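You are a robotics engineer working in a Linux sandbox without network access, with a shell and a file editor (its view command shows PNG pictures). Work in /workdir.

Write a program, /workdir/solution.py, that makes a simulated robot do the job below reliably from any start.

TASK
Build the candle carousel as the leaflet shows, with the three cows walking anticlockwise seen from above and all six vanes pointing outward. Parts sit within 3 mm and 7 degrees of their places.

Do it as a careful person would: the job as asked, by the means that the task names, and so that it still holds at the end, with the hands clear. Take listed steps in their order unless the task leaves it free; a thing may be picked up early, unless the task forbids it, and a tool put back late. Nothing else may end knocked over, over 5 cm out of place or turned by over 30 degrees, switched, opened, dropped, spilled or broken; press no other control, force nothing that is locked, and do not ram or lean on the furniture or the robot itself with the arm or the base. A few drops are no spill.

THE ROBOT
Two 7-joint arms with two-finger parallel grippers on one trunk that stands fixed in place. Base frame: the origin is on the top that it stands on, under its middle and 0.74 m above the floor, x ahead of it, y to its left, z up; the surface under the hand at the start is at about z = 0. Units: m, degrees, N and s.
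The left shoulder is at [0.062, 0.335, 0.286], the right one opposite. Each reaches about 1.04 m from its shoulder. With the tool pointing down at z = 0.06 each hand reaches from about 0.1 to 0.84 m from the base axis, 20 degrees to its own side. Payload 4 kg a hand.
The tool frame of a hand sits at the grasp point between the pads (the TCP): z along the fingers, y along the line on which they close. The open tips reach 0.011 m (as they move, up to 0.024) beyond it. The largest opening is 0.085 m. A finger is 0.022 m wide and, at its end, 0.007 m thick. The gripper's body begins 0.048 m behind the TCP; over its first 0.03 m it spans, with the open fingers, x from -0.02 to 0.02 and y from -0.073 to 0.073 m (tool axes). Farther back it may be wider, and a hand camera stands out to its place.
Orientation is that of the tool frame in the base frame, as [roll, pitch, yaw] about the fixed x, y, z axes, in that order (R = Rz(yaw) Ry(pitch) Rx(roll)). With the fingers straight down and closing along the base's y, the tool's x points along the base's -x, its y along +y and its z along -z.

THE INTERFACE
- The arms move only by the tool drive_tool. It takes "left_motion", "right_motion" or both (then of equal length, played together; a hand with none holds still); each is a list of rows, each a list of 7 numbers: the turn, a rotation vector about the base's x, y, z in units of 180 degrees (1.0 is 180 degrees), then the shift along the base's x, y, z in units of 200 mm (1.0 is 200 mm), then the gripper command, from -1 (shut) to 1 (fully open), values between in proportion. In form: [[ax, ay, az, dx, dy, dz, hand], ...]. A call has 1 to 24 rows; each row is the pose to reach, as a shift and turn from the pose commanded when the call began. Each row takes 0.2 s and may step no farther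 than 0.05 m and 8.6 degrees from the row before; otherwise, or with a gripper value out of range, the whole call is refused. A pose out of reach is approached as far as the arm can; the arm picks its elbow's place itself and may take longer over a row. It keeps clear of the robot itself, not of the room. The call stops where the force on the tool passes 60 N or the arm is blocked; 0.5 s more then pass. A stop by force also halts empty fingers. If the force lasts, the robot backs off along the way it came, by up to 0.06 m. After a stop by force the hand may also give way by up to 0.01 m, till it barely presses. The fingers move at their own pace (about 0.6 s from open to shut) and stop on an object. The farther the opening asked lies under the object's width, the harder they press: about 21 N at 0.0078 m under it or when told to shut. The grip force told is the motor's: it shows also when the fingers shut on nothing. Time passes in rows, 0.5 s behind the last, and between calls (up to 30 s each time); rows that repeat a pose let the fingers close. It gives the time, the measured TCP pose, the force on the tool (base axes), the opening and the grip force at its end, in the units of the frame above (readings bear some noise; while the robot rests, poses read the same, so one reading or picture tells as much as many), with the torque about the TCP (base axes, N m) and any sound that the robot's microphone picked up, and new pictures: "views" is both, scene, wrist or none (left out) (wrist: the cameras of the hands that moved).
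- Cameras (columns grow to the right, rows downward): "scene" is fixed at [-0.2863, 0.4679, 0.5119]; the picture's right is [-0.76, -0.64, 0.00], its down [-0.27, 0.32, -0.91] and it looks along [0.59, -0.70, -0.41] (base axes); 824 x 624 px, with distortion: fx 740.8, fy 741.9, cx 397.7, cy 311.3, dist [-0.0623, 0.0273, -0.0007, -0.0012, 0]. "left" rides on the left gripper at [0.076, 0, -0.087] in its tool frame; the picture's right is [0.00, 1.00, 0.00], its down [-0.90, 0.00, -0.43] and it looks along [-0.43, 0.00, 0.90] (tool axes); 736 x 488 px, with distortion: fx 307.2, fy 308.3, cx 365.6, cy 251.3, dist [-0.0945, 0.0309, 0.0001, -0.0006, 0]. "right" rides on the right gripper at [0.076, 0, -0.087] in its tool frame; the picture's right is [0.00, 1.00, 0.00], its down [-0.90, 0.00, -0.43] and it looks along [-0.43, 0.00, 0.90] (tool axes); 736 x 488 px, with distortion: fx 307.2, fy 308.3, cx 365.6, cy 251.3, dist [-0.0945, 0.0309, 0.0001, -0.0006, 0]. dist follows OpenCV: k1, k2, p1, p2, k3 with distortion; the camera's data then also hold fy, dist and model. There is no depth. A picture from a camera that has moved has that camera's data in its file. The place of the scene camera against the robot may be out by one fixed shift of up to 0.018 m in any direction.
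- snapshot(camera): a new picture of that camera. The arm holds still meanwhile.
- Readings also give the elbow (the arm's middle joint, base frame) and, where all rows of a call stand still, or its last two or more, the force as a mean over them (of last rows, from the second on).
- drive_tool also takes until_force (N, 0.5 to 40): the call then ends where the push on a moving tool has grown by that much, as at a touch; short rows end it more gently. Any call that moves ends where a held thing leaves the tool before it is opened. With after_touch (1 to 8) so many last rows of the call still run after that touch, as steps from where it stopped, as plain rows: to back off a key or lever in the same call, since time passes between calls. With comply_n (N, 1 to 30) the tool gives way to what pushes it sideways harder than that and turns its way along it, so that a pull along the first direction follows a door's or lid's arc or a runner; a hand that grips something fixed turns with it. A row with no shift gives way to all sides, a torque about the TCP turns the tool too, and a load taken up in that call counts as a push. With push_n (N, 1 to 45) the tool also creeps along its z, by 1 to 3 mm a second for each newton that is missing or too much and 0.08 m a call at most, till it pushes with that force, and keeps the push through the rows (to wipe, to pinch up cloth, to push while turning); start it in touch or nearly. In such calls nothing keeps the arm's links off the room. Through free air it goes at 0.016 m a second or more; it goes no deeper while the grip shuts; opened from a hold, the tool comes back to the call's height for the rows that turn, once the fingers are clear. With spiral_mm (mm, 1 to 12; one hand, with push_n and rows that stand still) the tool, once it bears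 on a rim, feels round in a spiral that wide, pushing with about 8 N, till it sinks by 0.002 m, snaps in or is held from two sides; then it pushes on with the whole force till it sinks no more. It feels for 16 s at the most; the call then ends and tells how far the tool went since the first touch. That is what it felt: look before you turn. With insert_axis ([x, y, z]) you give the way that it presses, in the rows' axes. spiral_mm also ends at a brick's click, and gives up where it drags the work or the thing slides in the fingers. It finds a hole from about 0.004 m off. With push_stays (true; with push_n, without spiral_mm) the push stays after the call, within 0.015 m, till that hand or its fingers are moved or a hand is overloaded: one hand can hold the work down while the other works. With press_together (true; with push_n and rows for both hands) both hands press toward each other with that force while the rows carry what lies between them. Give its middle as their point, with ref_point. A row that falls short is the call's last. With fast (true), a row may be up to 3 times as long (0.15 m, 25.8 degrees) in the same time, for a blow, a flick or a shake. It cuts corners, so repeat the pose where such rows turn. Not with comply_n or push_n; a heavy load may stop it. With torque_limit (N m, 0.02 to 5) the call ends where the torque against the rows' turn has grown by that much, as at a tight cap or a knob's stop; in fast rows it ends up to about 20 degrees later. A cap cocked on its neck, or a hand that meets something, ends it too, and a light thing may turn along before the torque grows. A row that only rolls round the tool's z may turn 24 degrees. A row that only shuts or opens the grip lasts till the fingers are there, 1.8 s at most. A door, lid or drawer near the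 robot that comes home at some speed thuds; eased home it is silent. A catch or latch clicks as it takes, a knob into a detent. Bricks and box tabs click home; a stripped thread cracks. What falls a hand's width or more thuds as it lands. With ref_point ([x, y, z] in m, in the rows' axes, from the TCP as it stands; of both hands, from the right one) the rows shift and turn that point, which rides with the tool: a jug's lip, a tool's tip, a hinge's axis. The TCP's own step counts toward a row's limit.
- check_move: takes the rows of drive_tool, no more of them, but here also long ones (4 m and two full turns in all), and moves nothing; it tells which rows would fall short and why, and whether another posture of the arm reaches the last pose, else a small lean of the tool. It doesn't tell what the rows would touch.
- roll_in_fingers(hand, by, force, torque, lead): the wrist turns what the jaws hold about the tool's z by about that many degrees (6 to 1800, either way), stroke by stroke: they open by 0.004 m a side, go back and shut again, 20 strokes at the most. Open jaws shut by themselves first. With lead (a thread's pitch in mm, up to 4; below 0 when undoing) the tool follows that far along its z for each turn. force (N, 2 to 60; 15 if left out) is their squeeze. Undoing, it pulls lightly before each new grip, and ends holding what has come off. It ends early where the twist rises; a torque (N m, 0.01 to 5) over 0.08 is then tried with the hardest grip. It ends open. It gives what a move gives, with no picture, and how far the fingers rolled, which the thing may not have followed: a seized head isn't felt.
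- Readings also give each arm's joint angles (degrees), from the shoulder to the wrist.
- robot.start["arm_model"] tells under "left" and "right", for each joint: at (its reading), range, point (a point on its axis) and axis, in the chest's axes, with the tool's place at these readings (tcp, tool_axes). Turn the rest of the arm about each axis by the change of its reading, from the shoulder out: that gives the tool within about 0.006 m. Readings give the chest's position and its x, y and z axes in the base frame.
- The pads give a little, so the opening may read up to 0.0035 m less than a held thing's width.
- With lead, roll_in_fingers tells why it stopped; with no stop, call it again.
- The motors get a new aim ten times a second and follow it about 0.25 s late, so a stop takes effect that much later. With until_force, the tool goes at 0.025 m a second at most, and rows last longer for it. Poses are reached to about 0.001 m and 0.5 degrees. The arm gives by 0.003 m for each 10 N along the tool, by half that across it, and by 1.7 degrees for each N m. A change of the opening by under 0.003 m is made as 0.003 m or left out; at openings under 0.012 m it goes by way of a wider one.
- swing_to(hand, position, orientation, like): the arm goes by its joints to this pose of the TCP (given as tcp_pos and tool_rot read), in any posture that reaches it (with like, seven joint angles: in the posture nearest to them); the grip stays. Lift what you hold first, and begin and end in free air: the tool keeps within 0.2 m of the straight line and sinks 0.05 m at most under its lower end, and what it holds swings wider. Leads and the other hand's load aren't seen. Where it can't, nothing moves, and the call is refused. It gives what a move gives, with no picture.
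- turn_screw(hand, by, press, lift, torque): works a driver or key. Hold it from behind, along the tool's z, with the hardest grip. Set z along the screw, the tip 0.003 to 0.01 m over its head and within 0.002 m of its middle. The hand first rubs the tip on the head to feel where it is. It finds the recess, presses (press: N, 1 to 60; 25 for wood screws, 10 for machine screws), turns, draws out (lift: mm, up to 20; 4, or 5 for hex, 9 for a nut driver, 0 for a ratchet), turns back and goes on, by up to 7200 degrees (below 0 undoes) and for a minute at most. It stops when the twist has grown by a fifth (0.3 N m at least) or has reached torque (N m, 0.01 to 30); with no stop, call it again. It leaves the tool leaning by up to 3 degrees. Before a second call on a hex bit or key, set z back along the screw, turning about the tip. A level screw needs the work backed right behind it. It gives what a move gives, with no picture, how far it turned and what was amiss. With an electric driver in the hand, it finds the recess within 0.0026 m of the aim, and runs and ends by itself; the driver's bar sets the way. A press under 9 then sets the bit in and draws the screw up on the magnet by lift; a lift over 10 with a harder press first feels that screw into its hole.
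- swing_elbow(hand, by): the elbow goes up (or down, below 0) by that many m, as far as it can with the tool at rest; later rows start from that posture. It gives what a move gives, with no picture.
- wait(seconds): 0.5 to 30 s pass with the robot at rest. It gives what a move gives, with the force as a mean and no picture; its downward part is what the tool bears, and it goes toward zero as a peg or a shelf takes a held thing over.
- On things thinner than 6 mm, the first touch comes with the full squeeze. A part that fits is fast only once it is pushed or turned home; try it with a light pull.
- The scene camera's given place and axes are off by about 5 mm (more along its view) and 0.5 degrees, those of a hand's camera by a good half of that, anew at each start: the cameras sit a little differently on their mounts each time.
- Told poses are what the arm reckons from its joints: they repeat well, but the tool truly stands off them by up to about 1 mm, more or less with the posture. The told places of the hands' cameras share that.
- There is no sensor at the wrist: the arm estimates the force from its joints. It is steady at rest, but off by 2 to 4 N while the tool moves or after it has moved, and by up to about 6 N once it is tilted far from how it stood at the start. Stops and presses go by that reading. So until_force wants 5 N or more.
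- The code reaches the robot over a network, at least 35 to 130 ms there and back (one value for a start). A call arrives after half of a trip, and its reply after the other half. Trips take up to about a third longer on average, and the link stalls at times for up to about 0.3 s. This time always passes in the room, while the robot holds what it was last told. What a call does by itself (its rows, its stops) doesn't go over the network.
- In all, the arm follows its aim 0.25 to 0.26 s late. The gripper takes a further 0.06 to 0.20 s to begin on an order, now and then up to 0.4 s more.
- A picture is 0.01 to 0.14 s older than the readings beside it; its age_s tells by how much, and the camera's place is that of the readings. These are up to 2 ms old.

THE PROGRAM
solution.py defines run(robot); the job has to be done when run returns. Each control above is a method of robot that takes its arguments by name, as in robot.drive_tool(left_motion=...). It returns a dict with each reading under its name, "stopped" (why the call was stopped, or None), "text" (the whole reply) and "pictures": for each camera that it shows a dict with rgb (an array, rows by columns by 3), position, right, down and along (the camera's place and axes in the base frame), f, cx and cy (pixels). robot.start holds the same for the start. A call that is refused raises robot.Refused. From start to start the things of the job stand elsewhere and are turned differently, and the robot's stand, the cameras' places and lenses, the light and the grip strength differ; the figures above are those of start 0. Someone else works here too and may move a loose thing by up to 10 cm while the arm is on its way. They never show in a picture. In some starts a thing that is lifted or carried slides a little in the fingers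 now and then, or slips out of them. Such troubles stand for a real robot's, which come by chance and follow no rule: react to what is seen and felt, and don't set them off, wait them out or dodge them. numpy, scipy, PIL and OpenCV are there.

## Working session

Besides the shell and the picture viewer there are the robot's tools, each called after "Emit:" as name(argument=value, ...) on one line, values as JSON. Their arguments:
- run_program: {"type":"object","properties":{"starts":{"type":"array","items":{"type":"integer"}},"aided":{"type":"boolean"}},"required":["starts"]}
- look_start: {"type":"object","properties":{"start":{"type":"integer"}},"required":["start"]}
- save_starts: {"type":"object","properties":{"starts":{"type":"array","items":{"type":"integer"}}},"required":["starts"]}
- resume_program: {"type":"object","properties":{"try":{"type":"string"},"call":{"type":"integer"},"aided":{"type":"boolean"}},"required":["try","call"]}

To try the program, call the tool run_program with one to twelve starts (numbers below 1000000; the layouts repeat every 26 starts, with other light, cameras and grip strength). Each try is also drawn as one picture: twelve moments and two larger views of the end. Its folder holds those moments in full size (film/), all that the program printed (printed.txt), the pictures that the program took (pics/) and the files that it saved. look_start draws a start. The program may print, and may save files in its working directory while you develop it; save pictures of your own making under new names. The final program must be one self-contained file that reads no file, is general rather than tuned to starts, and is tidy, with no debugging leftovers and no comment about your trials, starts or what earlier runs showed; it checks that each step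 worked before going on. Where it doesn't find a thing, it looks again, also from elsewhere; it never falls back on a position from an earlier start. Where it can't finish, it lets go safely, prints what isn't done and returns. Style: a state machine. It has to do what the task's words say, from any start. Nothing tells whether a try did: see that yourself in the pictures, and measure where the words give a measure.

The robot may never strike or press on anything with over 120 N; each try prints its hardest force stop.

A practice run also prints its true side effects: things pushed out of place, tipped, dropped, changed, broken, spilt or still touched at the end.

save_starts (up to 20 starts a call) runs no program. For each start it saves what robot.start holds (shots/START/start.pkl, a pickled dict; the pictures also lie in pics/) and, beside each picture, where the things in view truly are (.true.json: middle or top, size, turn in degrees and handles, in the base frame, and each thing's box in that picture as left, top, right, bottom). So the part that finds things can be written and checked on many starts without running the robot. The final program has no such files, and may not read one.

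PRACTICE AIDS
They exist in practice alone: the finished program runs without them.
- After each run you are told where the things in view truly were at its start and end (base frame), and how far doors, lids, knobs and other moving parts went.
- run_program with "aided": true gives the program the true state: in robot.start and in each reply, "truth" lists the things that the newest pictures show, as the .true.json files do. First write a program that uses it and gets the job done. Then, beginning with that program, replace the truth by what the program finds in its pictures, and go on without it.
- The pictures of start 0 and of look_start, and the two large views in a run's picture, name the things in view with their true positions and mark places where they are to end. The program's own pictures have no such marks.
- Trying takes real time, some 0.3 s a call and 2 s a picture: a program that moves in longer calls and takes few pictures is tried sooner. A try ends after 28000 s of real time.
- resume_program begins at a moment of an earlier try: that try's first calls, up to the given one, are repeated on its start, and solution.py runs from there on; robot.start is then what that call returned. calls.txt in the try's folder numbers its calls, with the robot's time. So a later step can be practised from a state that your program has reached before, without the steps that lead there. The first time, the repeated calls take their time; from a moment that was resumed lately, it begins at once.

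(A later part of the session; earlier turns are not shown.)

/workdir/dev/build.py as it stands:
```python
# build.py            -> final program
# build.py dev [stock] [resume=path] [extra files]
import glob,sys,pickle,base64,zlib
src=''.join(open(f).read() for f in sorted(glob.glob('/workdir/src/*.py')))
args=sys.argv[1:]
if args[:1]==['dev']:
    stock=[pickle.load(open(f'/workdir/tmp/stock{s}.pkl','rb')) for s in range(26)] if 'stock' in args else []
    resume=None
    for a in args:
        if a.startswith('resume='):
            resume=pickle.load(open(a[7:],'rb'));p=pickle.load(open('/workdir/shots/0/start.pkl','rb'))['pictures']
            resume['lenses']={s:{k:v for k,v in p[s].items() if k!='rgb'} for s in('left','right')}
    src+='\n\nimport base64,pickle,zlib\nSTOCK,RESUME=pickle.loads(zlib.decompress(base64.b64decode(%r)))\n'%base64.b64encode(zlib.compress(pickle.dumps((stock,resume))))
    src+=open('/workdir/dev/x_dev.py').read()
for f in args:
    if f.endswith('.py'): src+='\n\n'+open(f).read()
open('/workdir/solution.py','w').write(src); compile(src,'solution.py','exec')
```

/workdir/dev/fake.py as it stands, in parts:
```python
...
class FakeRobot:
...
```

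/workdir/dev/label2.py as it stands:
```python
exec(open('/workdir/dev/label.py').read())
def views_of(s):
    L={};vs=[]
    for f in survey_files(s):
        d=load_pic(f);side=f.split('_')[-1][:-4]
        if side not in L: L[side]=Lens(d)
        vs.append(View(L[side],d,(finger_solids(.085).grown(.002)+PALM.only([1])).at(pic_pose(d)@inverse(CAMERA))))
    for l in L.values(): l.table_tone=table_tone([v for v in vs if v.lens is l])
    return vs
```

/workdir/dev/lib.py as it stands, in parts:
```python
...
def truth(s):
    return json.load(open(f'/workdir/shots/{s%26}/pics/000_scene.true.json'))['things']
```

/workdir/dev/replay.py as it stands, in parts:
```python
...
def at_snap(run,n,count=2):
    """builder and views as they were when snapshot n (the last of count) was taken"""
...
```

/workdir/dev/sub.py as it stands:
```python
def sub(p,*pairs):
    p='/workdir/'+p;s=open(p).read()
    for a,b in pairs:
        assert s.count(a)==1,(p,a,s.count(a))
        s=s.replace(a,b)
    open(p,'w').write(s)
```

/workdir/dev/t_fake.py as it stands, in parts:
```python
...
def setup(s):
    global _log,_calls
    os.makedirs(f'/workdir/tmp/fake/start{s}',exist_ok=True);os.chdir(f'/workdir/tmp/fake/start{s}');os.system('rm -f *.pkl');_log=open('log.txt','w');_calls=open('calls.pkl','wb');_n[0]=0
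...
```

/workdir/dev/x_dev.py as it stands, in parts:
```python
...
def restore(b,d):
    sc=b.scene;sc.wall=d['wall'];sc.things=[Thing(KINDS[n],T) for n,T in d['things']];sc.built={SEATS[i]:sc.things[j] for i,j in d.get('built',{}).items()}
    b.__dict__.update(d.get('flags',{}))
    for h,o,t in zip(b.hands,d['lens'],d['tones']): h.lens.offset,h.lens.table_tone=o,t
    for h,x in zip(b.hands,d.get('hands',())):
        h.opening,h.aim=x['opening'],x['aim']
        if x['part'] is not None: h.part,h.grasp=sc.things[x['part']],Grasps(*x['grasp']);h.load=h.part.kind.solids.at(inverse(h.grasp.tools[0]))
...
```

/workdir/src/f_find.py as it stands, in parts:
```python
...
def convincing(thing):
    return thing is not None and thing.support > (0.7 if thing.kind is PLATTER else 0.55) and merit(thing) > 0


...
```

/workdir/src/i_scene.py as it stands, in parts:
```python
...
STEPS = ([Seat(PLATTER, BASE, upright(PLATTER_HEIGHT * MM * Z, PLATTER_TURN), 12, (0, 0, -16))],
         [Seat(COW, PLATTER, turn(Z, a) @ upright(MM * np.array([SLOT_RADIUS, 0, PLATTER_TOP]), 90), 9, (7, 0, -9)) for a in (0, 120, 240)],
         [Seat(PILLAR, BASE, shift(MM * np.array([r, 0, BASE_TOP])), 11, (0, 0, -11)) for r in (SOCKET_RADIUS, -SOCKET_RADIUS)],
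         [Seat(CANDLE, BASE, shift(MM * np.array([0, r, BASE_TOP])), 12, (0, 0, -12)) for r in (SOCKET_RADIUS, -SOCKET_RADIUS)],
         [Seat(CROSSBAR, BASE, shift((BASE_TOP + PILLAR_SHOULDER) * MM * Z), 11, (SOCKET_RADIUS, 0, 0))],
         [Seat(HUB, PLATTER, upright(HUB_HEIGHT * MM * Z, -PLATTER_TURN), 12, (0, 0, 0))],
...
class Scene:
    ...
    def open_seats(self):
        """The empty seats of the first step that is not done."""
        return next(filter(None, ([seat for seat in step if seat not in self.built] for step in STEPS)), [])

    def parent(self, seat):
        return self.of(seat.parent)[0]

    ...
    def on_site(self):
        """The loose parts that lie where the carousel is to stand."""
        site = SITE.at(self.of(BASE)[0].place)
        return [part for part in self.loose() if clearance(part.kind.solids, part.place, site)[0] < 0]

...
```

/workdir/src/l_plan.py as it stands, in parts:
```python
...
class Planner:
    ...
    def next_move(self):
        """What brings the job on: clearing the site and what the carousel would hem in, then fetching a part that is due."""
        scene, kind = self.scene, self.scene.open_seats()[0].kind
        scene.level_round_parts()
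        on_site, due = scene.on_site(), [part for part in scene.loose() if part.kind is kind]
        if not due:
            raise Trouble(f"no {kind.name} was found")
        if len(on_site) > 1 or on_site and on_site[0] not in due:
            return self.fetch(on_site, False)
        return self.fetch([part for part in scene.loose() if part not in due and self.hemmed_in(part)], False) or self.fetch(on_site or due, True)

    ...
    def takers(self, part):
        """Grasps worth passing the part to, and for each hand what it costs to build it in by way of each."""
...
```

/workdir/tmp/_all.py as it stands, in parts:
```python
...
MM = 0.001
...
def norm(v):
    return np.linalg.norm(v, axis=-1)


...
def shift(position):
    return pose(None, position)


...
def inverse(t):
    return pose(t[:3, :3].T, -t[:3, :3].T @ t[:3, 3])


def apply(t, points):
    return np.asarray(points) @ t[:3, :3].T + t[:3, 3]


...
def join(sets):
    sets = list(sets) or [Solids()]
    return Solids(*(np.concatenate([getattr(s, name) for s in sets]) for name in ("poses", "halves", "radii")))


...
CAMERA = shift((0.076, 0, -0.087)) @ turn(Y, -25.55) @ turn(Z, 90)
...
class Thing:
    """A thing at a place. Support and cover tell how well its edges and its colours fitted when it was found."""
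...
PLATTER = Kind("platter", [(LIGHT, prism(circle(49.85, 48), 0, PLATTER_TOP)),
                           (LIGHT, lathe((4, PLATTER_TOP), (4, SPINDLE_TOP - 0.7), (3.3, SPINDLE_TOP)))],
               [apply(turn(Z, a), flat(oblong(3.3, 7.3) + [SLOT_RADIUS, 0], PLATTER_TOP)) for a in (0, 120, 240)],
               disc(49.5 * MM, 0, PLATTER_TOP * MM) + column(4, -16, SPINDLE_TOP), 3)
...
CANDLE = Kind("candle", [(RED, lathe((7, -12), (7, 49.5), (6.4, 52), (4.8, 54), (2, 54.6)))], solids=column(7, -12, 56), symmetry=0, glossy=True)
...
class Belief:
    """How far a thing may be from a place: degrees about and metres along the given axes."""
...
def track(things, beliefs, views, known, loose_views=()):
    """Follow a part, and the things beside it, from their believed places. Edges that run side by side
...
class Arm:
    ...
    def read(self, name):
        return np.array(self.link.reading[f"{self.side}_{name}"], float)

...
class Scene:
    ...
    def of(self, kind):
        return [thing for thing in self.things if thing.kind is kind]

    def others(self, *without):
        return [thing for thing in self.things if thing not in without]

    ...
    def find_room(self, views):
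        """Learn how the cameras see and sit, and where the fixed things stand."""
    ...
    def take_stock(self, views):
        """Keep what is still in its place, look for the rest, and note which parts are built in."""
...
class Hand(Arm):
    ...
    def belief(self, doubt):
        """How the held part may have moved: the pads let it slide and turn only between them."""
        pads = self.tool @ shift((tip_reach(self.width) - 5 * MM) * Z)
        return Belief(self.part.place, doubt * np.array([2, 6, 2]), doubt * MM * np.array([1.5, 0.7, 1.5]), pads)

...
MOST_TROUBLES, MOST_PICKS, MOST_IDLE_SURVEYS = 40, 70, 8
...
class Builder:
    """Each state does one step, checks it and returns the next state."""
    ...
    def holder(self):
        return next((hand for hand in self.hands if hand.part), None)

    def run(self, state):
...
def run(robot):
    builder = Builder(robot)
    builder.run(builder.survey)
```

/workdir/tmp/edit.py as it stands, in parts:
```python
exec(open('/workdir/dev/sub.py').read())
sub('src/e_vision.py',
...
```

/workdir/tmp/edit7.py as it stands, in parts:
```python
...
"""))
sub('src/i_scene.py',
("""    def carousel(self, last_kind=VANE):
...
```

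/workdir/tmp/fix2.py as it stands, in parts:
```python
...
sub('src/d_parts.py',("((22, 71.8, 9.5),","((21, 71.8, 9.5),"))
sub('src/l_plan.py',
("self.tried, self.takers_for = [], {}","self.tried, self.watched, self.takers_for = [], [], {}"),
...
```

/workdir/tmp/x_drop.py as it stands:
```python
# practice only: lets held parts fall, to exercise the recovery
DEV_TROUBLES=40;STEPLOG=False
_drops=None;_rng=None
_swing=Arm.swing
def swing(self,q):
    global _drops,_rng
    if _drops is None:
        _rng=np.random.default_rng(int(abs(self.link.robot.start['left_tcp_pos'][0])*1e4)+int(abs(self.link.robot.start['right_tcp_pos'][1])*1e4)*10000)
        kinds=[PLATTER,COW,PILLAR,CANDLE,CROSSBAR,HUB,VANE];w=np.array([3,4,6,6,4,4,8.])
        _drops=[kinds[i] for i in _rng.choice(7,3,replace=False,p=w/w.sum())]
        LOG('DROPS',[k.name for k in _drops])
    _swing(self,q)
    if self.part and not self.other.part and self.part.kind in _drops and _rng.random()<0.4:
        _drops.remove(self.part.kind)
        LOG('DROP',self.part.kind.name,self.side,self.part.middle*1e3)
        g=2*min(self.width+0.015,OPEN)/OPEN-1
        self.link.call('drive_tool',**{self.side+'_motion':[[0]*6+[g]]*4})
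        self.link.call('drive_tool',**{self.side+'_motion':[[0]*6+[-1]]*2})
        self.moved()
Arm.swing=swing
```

```bash
cd /workdir && export OPENBLAS_NUM_THREADS=1 && python3 - <<'E'
exec(open('/workdir/dev/sub.py').read())
sub('src/l_plan.py',('''        if len(on_site) > 1 or on_site and on_site[0] not in due:
''','''        if not on_site and scene.built_ahead() and np.isinf(self.takers(due[0])[1]).all():
            for seat in scene.built_ahead():
                on_site.append(scene.built.pop(seat))
        if len(on_site) > 1 or on_site and on_site[0] not in due:
'''),
('''then fetching a part that is due."""''','''then fetching a part that is due.
        If later parts bar the way back for one that has come out, they are taken down."""'''))
sub('src/i_scene.py',('''    def parent(self, seat):''','''    def built_ahead(self):
        """The filled seats of the last step that has any, if an earlier step is not done."""
        later = STEPS[[step[0].kind for step in STEPS].index(self.open_seats()[0].kind) + 1:]
        return next(filter(None, ([seat for seat in step if seat in self.built] for step in reversed(later))), [])

    def parent(self, seat):'''))
E
cat dev/fake.py; cat > tmp/a.py <<'E'
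import os,sys
__name__='x';exec(open('/workdir/dev/t_fake.py').read())
setup(237);d=pickle.load(open('/workdir/runs/027_start237/state1238.pkl','rb'));r=FakeRobot(237%26)
b=_B[0]=Builder(r);d.pop('hands');restore(b,d);MOST_PICKS=40;MOST_TROUBLES=5;Builder.survey=lambda s:(setattr(s,'surveyed',True),s.choose)[1];b.run(b.choose)
print(''.join(l[:140]+'\n' for l in open('log.txt').read().splitlines() if any(k in l for k in('PICK','DRAG','TROUB','PASS','LAY'))))
E
timeout 560 python3 tmp/a.py
```

```text
# kinematic stand-in for the robot, to catch errors before a try
class FakeRobot:
    class Refused(Exception): pass
    def __init__(s,n):
        s.start=load_start(n); s.start['truth']=json.load(open(f'/workdir/shots/{n%26}/pics/000_scene.true.json'))['things']
        s.K={h:Kinematics(s.start['arm_model'][h],shift(s.start['chest position'])) for h in('left','right')}
        s.q={h:np.radians(s.start[h+'_joint angles']) for h in s.K}; s.n=0; s.w={h:.085 for h in s.K}
    def reply(s):
        o={'stopped':None,'text':'','clock':0,'pictures':{}}; s.n+=1
        for h in s.K:
            T=s.K[h].tool_at(s.q[h]); o[h+'_tcp_pos']=T[:3,3]; o[h+'_tool_rot']=Rotation.from_matrix(T[:3,:3]).as_euler('xyz',degrees=True); o[h+'_joint angles']=np.degrees(s.q[h]); o[h+'_gripper_width']=s.w[h]; o[h+'_wrist_force']=[0,0,0]; o[h+'_elbow']=apply(s.K[h].forward(s.q[h][None])[0][0,2],s.K[h].points[3])
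        return o
    def swing_to(s,hand,position,orientation,like): s.q[hand]=np.radians(like); return s.reply()
    def drive_tool(s,**k):
        for h in s.K:
            if h+'_motion' in k:
                T0=s.K[h].tool_at(s.q[h])
                for r in k[h+'_motion']:
                    T=pose(Rotation.from_rotvec(np.array(r[:3])*np.pi).as_matrix()@T0[:3,:3],T0[:3,3]+.2*np.array(r[3:6])); s.q[h]=s.K[h].solve(T,s.q[h][None])[0][0]; s.w[h]=(r[6]+1)*.0425 if r[6]>-1 or isinstance(_B[0].plan,Drag) else s.w[h]
        return s.reply()
    def snapshot(s,camera):
        o=s.reply(); d=dict(s.start['pictures'][camera])
        if camera!='scene':
            T=s.K[camera].tool_at(s.q[camera])@CAMERA; d.update(position=T[:3,3],right=T[:3,0],down=T[:3,1],along=T[:3,2])
        o['pictures']={camera:d}; return o
def resume(path):
    d=pickle.load(open('/workdir/'+path,'rb'));s=int(path.split('start')[1].split('/')[0]);r=FakeRobot(s);r.start.update(d['reading'])
    r.q={h:np.radians(r.start[h+'_joint angles']) for h in r.K};r.w={h:r.start[h+'_gripper_width'] for h in r.K}
    b=_B[0]=Builder(r);restore(b,d);return b,getattr(b,d['name'])
The carousel is built.
[0 0s 3r] PICK left crossbar ASIDE at [ 281.66 -178.02  139.44] up[0.   0.01 1.  ] cost 0.44 w24 o38 z[ 0.26  0.   -0.97] x[0.97 0.   0.26] 
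[8 0s 3r] LAY_DOWN 
[15 0s 9r] PICK left candle ASIDE at [ 212.04 -178.47   38.51] up[-0.01  0.01  1.  ] cost 0.28 w14 o28 z[ 0.  0. -1.] x[-0.87  0.5   0.  ] t
[23 0s 9r] LAY_DOWN 
[28 0s 11r] PICK left candle ASIDE at [ 350.76 -178.55   39.07] up[-0. -0.  1.] cost 0.33 w14 o28 z[ 0.  0. -1.] x[1. 0. 0.] tip[ 0.  0. 26.
[35 0s 11r] LAY_DOWN 
[41 0s 16r] PICK left pillar ASIDE at [ 281.65 -109.23   76.  ] up[ 0.01 -0.    1.  ] cost 0.22 w18 o32 z[ 0.  0. -1.] x[-1.  0.  0.] tip[ 0
[48 0s 16r] LAY_DOWN 
[55 0s 23r] PICK right pillar ASIDE at [ 282.13 -247.36   76.47] up[ 0. -0.  1.] cost 0.65 w18 o32 z[ 0.  0. -1.] x[-1.  0.  0.] tip[ 0.  0.
[64 0s 23r] LAY_DOWN 
[70 0s 38r] PICK right cow at [339.56  54.69   7.37] up[ 0.03  1.   -0.01] cost 5.90 w35 o49 z[ 0.   -0.97 -0.26] x[ 0.    0.26 -0.97] tip[-
[78 0s 40r] PASS_ON cost 4.18 w42 o56 z[ 0.    0.26 -0.97] x[ 0.   -0.97 -0.26] tip[ 2.35 -3.28 15.01]
[105 0s 48r] PICK left pillar at [ 160.  -305.    34.1] up[0.9  0.   0.43] cost 1.59 w18 o32 z[-0.34  0.   -0.94] x[ 0.94  0.   -0.34] tip[-
[127 0s 54r] PICK right pillar at [ 160.   -425.     33.99] up[ 0.9  -0.    0.43] cost 1.57 w18 o32 z[-0.34  0.   -0.94] x[ 0.94  0.   -0.34
[152 0s 63r] PICK left candle at [320.   -25.    33.32] up[-0. -0.  1.] cost 0.71 w14 o28 z[ 0.  0. -1.] x[ 0.87 -0.5   0.  ] tip[ 0.  0. 26
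[174 0s 68r] PICK left candle at [180.   -45.    33.39] up[-0.01  0.01  1.  ] cost 0.69 w14 o28 z[ 0.  0. -1.] x[ 0.87 -0.5   0.  ] tip[ 0. 
[196 0s 72r] PICK right crossbar at [120.   135.     6.41] up[0.   0.01 1.  ] cost 1.55 w24 o38 z[ 0.  0. -1.] x[-1.  0.  0.] tip[0.  0.  2.
[228 0s 92r] PICK left hub at [  76.47 -157.55   13.68] up[-0.01  0.   -1.  ] cost 4.42 w54 o68 z[0.   0.26 0.97] x[ 0.    0.97 -0.26] tip[ 
[236 0s 95r] PASS_ON cost 4.88 w54 o68 z[ 0.22  0.13 -0.97] x[-0.84 -0.48 -0.26] tip[-0.45 -0.26 14.43]
[263 0s 101r] PICK right vane at [ 451.11 -122.3    30.54] up[0.01 0.   1.  ] cost 1.23 w10 o24 z[ 0.  0. -1.] x[1. 0. 0.] tip[6.25 0.   5.7
[286 0s 120r] PICK right vane at [416.69  -9.88  30.31] up[0.   0.01 1.  ] cost 1.33 w10 o24 z[ 0.  0. -1.] x[-1.  0.  0.] tip[6.25 0.   5.7
[311 0s 139r] PICK right vane at [442.27  93.58  10.69] up[ 0.09 -0.96  0.26] cost 8.97 w2 o6 z[-0.26  0.85  0.45] x[0.97 0.23 0.12] tip[56.
[323 0s 143r] PASS_ON cost 4.61 w10 o24 z[ 0.26  0.   -0.97] x[-0.97  0.   -0.26] tip[6.38 0.   5.77]
[345 0s 157r] PICK right vane at [ 344.95 -456.71    9.85] up[ 0.08 -0.96  0.25] cost 8.36 w77 o85 z[ 0.    0.97 -0.26] x[ 0.   -0.26 -0.97]
[353 0s 160r] PASS_ON cost 6.98 w10 o16 z[ 0.  0. -1.] x[1. 0. 0.] tip[9.25 0.   3.25]
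[378 0s 175r] PICK right vane at [399.43 175.4    8.69] up[ 0.01  0.29 -0.96] cost 10.23 w10 o24 z[-0.  0.  1.] x[-1.  0. -0.] tip[6.25 0.  
[388 0s 179r] PASS_ON cost 8.60 w2 o16 z[-1.  0.  0.] x[-0.   -0.88 -0.47] tip[55.   0.  10.2]
[397 0s 182r] PASS_ON cost 5.08 w10 o16 z[ 0.  0. -1.] x[1. 0. 0.] tip[9.25 0.   3.25]
[421 0s 197r] PICK left vane at [109.17 -21.54   9.74] up[-0.    0.29 -0.96] cost 10.20 w6 o20 z[0. 0. 1.] x[ 0. -1.  0.] tip[ 0.    0.   -4
[428 0s 202r] PASS_ON cost 7.84 w10 o16 z[ 0.26  0.   -0.97] x[-0.97  0.   -0.26] tip[9.28 0.   6.54]
```

```bash
cd /workdir && export OPENBLAS_NUM_THREADS=1 && (timeout 570 python3 dev/t_find.py 0 2 4 6 8 10 12 14 16 18 20 22 24 > tmp/f1.txt 2>&1 & timeout 570 python3 dev/t_find.py 1 3 5 7 9 11 13 15 17 19 21 23 25 > tmp/f2.txt 2>&1; wait); cat tmp/f1.txt tmp/f2.txt
```

```text
0 31s 3s .  | refound
2 31s 3s cow(2.6 t8 y-0 c0.65 s0.59) .  | refound
4 26s 3s .  | refound
6 33s 4s . MISS pillar | refound pillar
8 28s 3s can(5.4 t1 y0 c0.66 s0.56) .  | refound
10 28s 5s cow(48.1 t144 y38 c0.65 s0.35) .  | refound cow
12 29s 3s .  | refound
14 29s 3s .  | refound
16 31s 4s can(4.7 t3 y0 c0.69 s0.58) cow(3.2 t6 y-2 c0.59 s0.61) .  | refound
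18 31s 3s cow(1.3 t2 y1 c0.27 s0.74) .  | refound
20 31s 3s can(0.3 t0 y0 c0.54 s0.56) .  | refound
22 30s 3s platt(c0.31 s0.37) .  | refound
24 29s 3s   | refound
1 35s 4s .  | refound
3 35s 3s . van(1.8 t0 y-0 c0.64 s0.77)  | refound
5 26s 3s can(1.2 t0 y0 c0.55 s0.56) cow(1.4 t2 y-2 c0.39 s0.72) .  | refound
7 29s 3s .  | refound
9 34s 3s cow(2.9 t8 y-0 c0.31 s0.71) .  | refound
11 29s 3s can(2.0 t4 y0 c0.66 s0.58) . van(1.5 t0 y-0 c0.60 s0.80)  | refound
13 28s 3s can(3.0 t0 y-0 c0.60 s0.70) .  | refound
15 28s 3s cow(1.6 t2 y1 c0.34 s0.76) .  | refound
17 30s 4s .  | refound
19 30s 3s .  | refound
21 30s 4s platt(c0.22 s0.41) .  | refound platter stand
23 32s 5s cow(2.6 t1 y-1 c0.38 s0.71) . van(2.1 t-0 y1 c0.69 s0.71) MISS cow | refound pillar
25 30s 3s .  | refound
```

```bash
cd /workdir && export OPENBLAS_NUM_THREADS=1 && cat dev/lib.py | head -20; mv src tmp/src_new && cp -r tmp/src_bak10 src && (timeout 570 python3 dev/t_find.py 6 8 16 20 10 > tmp/f1.txt 2>&1 & timeout 570 python3 dev/t_find.py 5 11 13 23 > tmp/f2.txt 2>&1; wait); rm -r src && mv tmp/src_new src; cat tmp/f1.txt tmp/f2.txt
```

```text
import glob,json,pickle,sys,time,os
_src=''.join(open(f).read() for f in sorted(glob.glob('/workdir/src/*.py')))
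open('/workdir/tmp/_all.py','w').write(_src)
exec(compile(_src,'/workdir/tmp/_all.py','exec'))
np.set_printoptions(precision=4,suppress=True,linewidth=200)
def load_start(s): return pickle.load(open(f'/workdir/shots/{s%26}/start.pkl','rb'))
def load_pic(path):
    d=json.load(open(path[:-4]+'.json')); d['rgb']=cv2.imread(path)[:,:,::-1].copy(); return d
def pic_pose(d): return frame(d['along'],np.array(d['right']),d['position'])
def proj(d,pts):
    c=apply(inverse(pic_pose(d)),pts); x,y=c[:,0]/c[:,2],c[:,1]/c[:,2]; r=x*x+y*y; k=d['dist']
    g=1+k[0]*r+k[1]*r*r
    return np.stack([d['f']*(x*g+2*k[2]*x*y+k[3]*(r+2*x*x))+d['cx'],d['fy']*(y*g+k[2]*(r+2*y*y)+2*k[3]*x*y)+d['cy']],1),c[:,2]
def ray(d,uv):
    K=np.array([[d['f'],0,d['cx']],[0,d['fy'],d['cy']],[0,0,1]]); n=cv2.undistortPoints(np.array([[uv]],float),K,np.array(d['dist'],float))[0,0]
    T=pic_pose(d); return T[:3,3],unit(T[:3,:3]@[n[0],n[1],1])
def triang(obs):
    A=np.zeros((3,3));b=np.zeros(3)
    for d,uv in obs:
        o,r=ray(d,uv); M=np.eye(3)-np.outer(r,r); A+=M; b+=M@o
6 37s 8s . MISS pillar | refound pillar
8 33s 3s .  | refound
16 33s 3s cow(3.1 t6 y-2 c0.59 s0.61) .  | refound
20 31s 3s can(0.3 t0 y0 c0.54 s0.57) .  | refound
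10 30s 5s cow(48.1 t144 y38 c0.65 s0.35) .  | refound cow
5 31s 4s .  | refound
11 33s 3s can(3.2 t6 y0 c0.66 s0.58) . van(1.5 t0 y-0 c0.60 s0.80)  | refound
13 29s 3s can(3.0 t0 y-0 c0.59 s0.70) .  | refound
23 32s 6s cow(2.6 t1 y-1 c0.39 s0.71) . van(2.1 t-0 y1 c0.69 s0.71) MISS cow | refound pillar
```

```bash
cd /workdir && export OPENBLAS_NUM_THREADS=1 && cat > tmp/a.py <<'E'
import sys
__name__='x';exec(open('/workdir/dev/t_find.py').read())
_rec=recognise
def recognise(kind,belief,views,known,tries=600):
    t=_rec(kind,belief,views,known,tries)
    if kind is CANDLE and t and t.cover>.2: print('  ',tries,(t.middle*1e3).round(1),f'up{t.place[2,2]:.2f} s{t.support:.2f} c{t.cover:.2f}')
    return t
SEARCH_ORDER=SEARCH_ORDER[:8]
for s in map(int,sys.argv[1:]):
    print(s,[t['centre'] for t in truth(s) if t['name'].endswith('candle')]);vs=views_of(s);sc=Scene();sc.find_room(vs);sc.take_stock(vs)
E
(timeout 570 python3 tmp/a.py 8 16 5 0 > tmp/f1.txt 2>&1 & timeout 570 python3 tmp/a.py 11 13 20 1 > tmp/f2.txt 2>&1; wait); cat tmp/f1.txt tmp/f2.txt
```

```text
8 [[0.265, -0.296, 0.045], [0.325, -0.297, 0.045]]
   100 [ 324.5 -296.2   44.8] up1.00 s0.54 c0.55
   100 [ 264.6 -295.8   44.9] up1.00 s0.65 c0.54
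   100 [ 324.5 -296.2   44.8] up1.00 s0.54 c0.55
   100 [ 687. -114.   45.] up1.00 s0.00 c0.28
   3000 [ 324.6 -297.2   39.3] up-1.00 s0.56 c0.66
16 [[0.297, -0.298, 0.045], [0.357, -0.298, 0.045]]
   100 [ 355.8 -298.    44.9] up1.00 s0.65 c0.59
   100 [ 295.8 -298.1   44.9] up1.00 s0.51 c0.57
   3000 [ 295.6 -299.8   40.6] up-1.00 s0.58 c0.69
5 [[0.297, -0.298, 0.045], [0.357, -0.298, 0.045]]
   100 [ 355.9 -298.1   45. ] up1.00 s0.56 c0.55
   100 [ 296.  -298.8   44.8] up1.00 s0.63 c0.56
0 [[0.233, -0.302, 0.045], [0.293, -0.301, 0.045]]
   100 [ 233.3 -301.8   44.9] up1.00 s0.84 c0.55
   100 [ 293.5 -301.5   44.9] up1.00 s0.62 c0.59
11 [[0.292, -0.326, 0.045], [0.352, -0.324, 0.045]]
   100 [ 351.5 -323.4   45. ] up1.00 s0.53 c0.53
   100 [ 292.  -324.5   45.1] up1.00 s0.62 c0.54
   100 [ 351.5 -323.4   45. ] up1.00 s0.53 c0.53
   100 [ 657. -111.   45.] up1.00 s0.00 c0.20
   100 [ 684. -111.   45.] up1.00 s0.00 c0.51
   3000 [ 351.9 -325.6   44.1] up1.00 s0.58 c0.66
13 [[0.272, -0.367, 0.045], [0.332, -0.365, 0.045]]
   100 [ 332.  -366.5   44.9] up1.00 s0.62 c0.60
   100 [ 272.2 -367.3   44.9] up1.00 s0.69 c0.54
20 [[0.297, -0.298, 0.045], [0.357, -0.298, 0.045]]
   100 [ 356.8 -298.1   45. ] up1.00 s0.56 c0.54
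   100 [ 297.1 -299.    44.9] up1.00 s0.59 c0.55
1 [[0.297, -0.298, 0.045], [0.357, -0.298, 0.045]]
   100 [ 356.7 -297.6   45. ] up1.00 s0.59 c0.58
   100 [ 297.  -296.4   45. ] up1.00 s0.58 c0.55
```

```bash
cd /workdir && export OPENBLAS_NUM_THREADS=1 && python3 - <<'E'
exec(open('/workdir/dev/sub.py').read())
sub('src/f_find.py',('thing.support > (0.7 if thing.kind is PLATTER else 0.55)','thing.support > {PLATTER: 0.7, CANDLE: 0.45}.get(thing.kind, 0.55)'))
E
cat > tmp/a.py <<'E'
exec(open('/workdir/dev/replay.py').read())
import re
R=[]
for s in map(int,sys.argv[1:]):
    run=f'027_start{s}';L=open(f'/workdir/runs/{run}/log.txt').read()
    for n,k in [(int(a),int(c or 0)) for a,c in re.findall(r'\[(\d+) \S+ \S+\]   (?:measure (\d)|sight) candle',L)][:16]:
        b,vs=at_snap(run,n,k or 1);sc=b.scene;tool=vs[0].told@inverse(CAMERA)
        c=b.holder.part if b.holder else min(sc.of(CANDLE),key=lambda t:norm(t.middle-apply(tool,.06*Z)))
        if c.place[2,2]<.9 and not b.holder: continue
        res=[]
        for g in (False,True):
            CANDLE.shape.glossy=g;t=Thing(CANDLE,c.place)
            track([t],[b.holder.belief(1) if b.holder else Belief(c.place,3,1.5*MM,shift(c.middle))],vs,sc.others(c),vs[1:]);res.append(t)
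        d=res[1].middle-res[0].middle;R.append([k,res[0].support,res[1].support,norm(d[:2])*1e3,d[2]*1e3])
        if abs(R[-1][1]-R[-1][2])>.08 or norm(d)>1.5e-3: print(s,n,np.array(R[-1]))
R=np.array(R)
for k in range(3): print(k,(R[:,0]==k).sum(),R[R[:,0]==k].mean(0),np.abs(R[R[:,0]==k]).mean(0))
E
(timeout 570 python3 tmp/a.py 234 235 236 237 239 244 > tmp/f1.txt 2>&1 & timeout 570 python3 tmp/a.py 246 248 251 253 254 259 > tmp/f2.txt 2>&1; wait); cat tmp/f1.txt tmp/f2.txt
```

```text
239 560 [2.   0.8  0.8  0.96 1.37]
0 13 [0.   0.74 0.73 0.09 0.02] [0.   0.74 0.73 0.09 0.04]
1 16 [ 1.    0.78  0.78  0.06 -0.  ] [1.   0.78 0.78 0.06 0.04]
2 36 [2.   0.81 0.81 0.14 0.03] [2.   0.81 0.81 0.14 0.23]
248 447 [ 1.    0.73  0.69  1.36 -2.42]
248 487 [0.   0.64 0.64 0.88 1.73]
254 620 [ 2.    0.77  0.77  1.05 -1.12]
0 14 [0.   0.74 0.74 0.16 0.17] [0.   0.74 0.74 0.16 0.24]
1 18 [ 1.    0.78  0.78  0.13 -0.13] [1.   0.78 0.78 0.13 0.18]
2 38 [ 2.    0.81  0.81  0.15 -0.08] [2.   0.81 0.81 0.15 0.14]
```

```bash
cd /workdir && export OPENBLAS_NUM_THREADS=1 && cp -r src tmp/src_bak11 && python3 dev/build.py dev tmp/x_drop.py && python3 -m pyflakes solution.py 2>&1 | head
```

```text
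python3.13: No module named pyflakes
```

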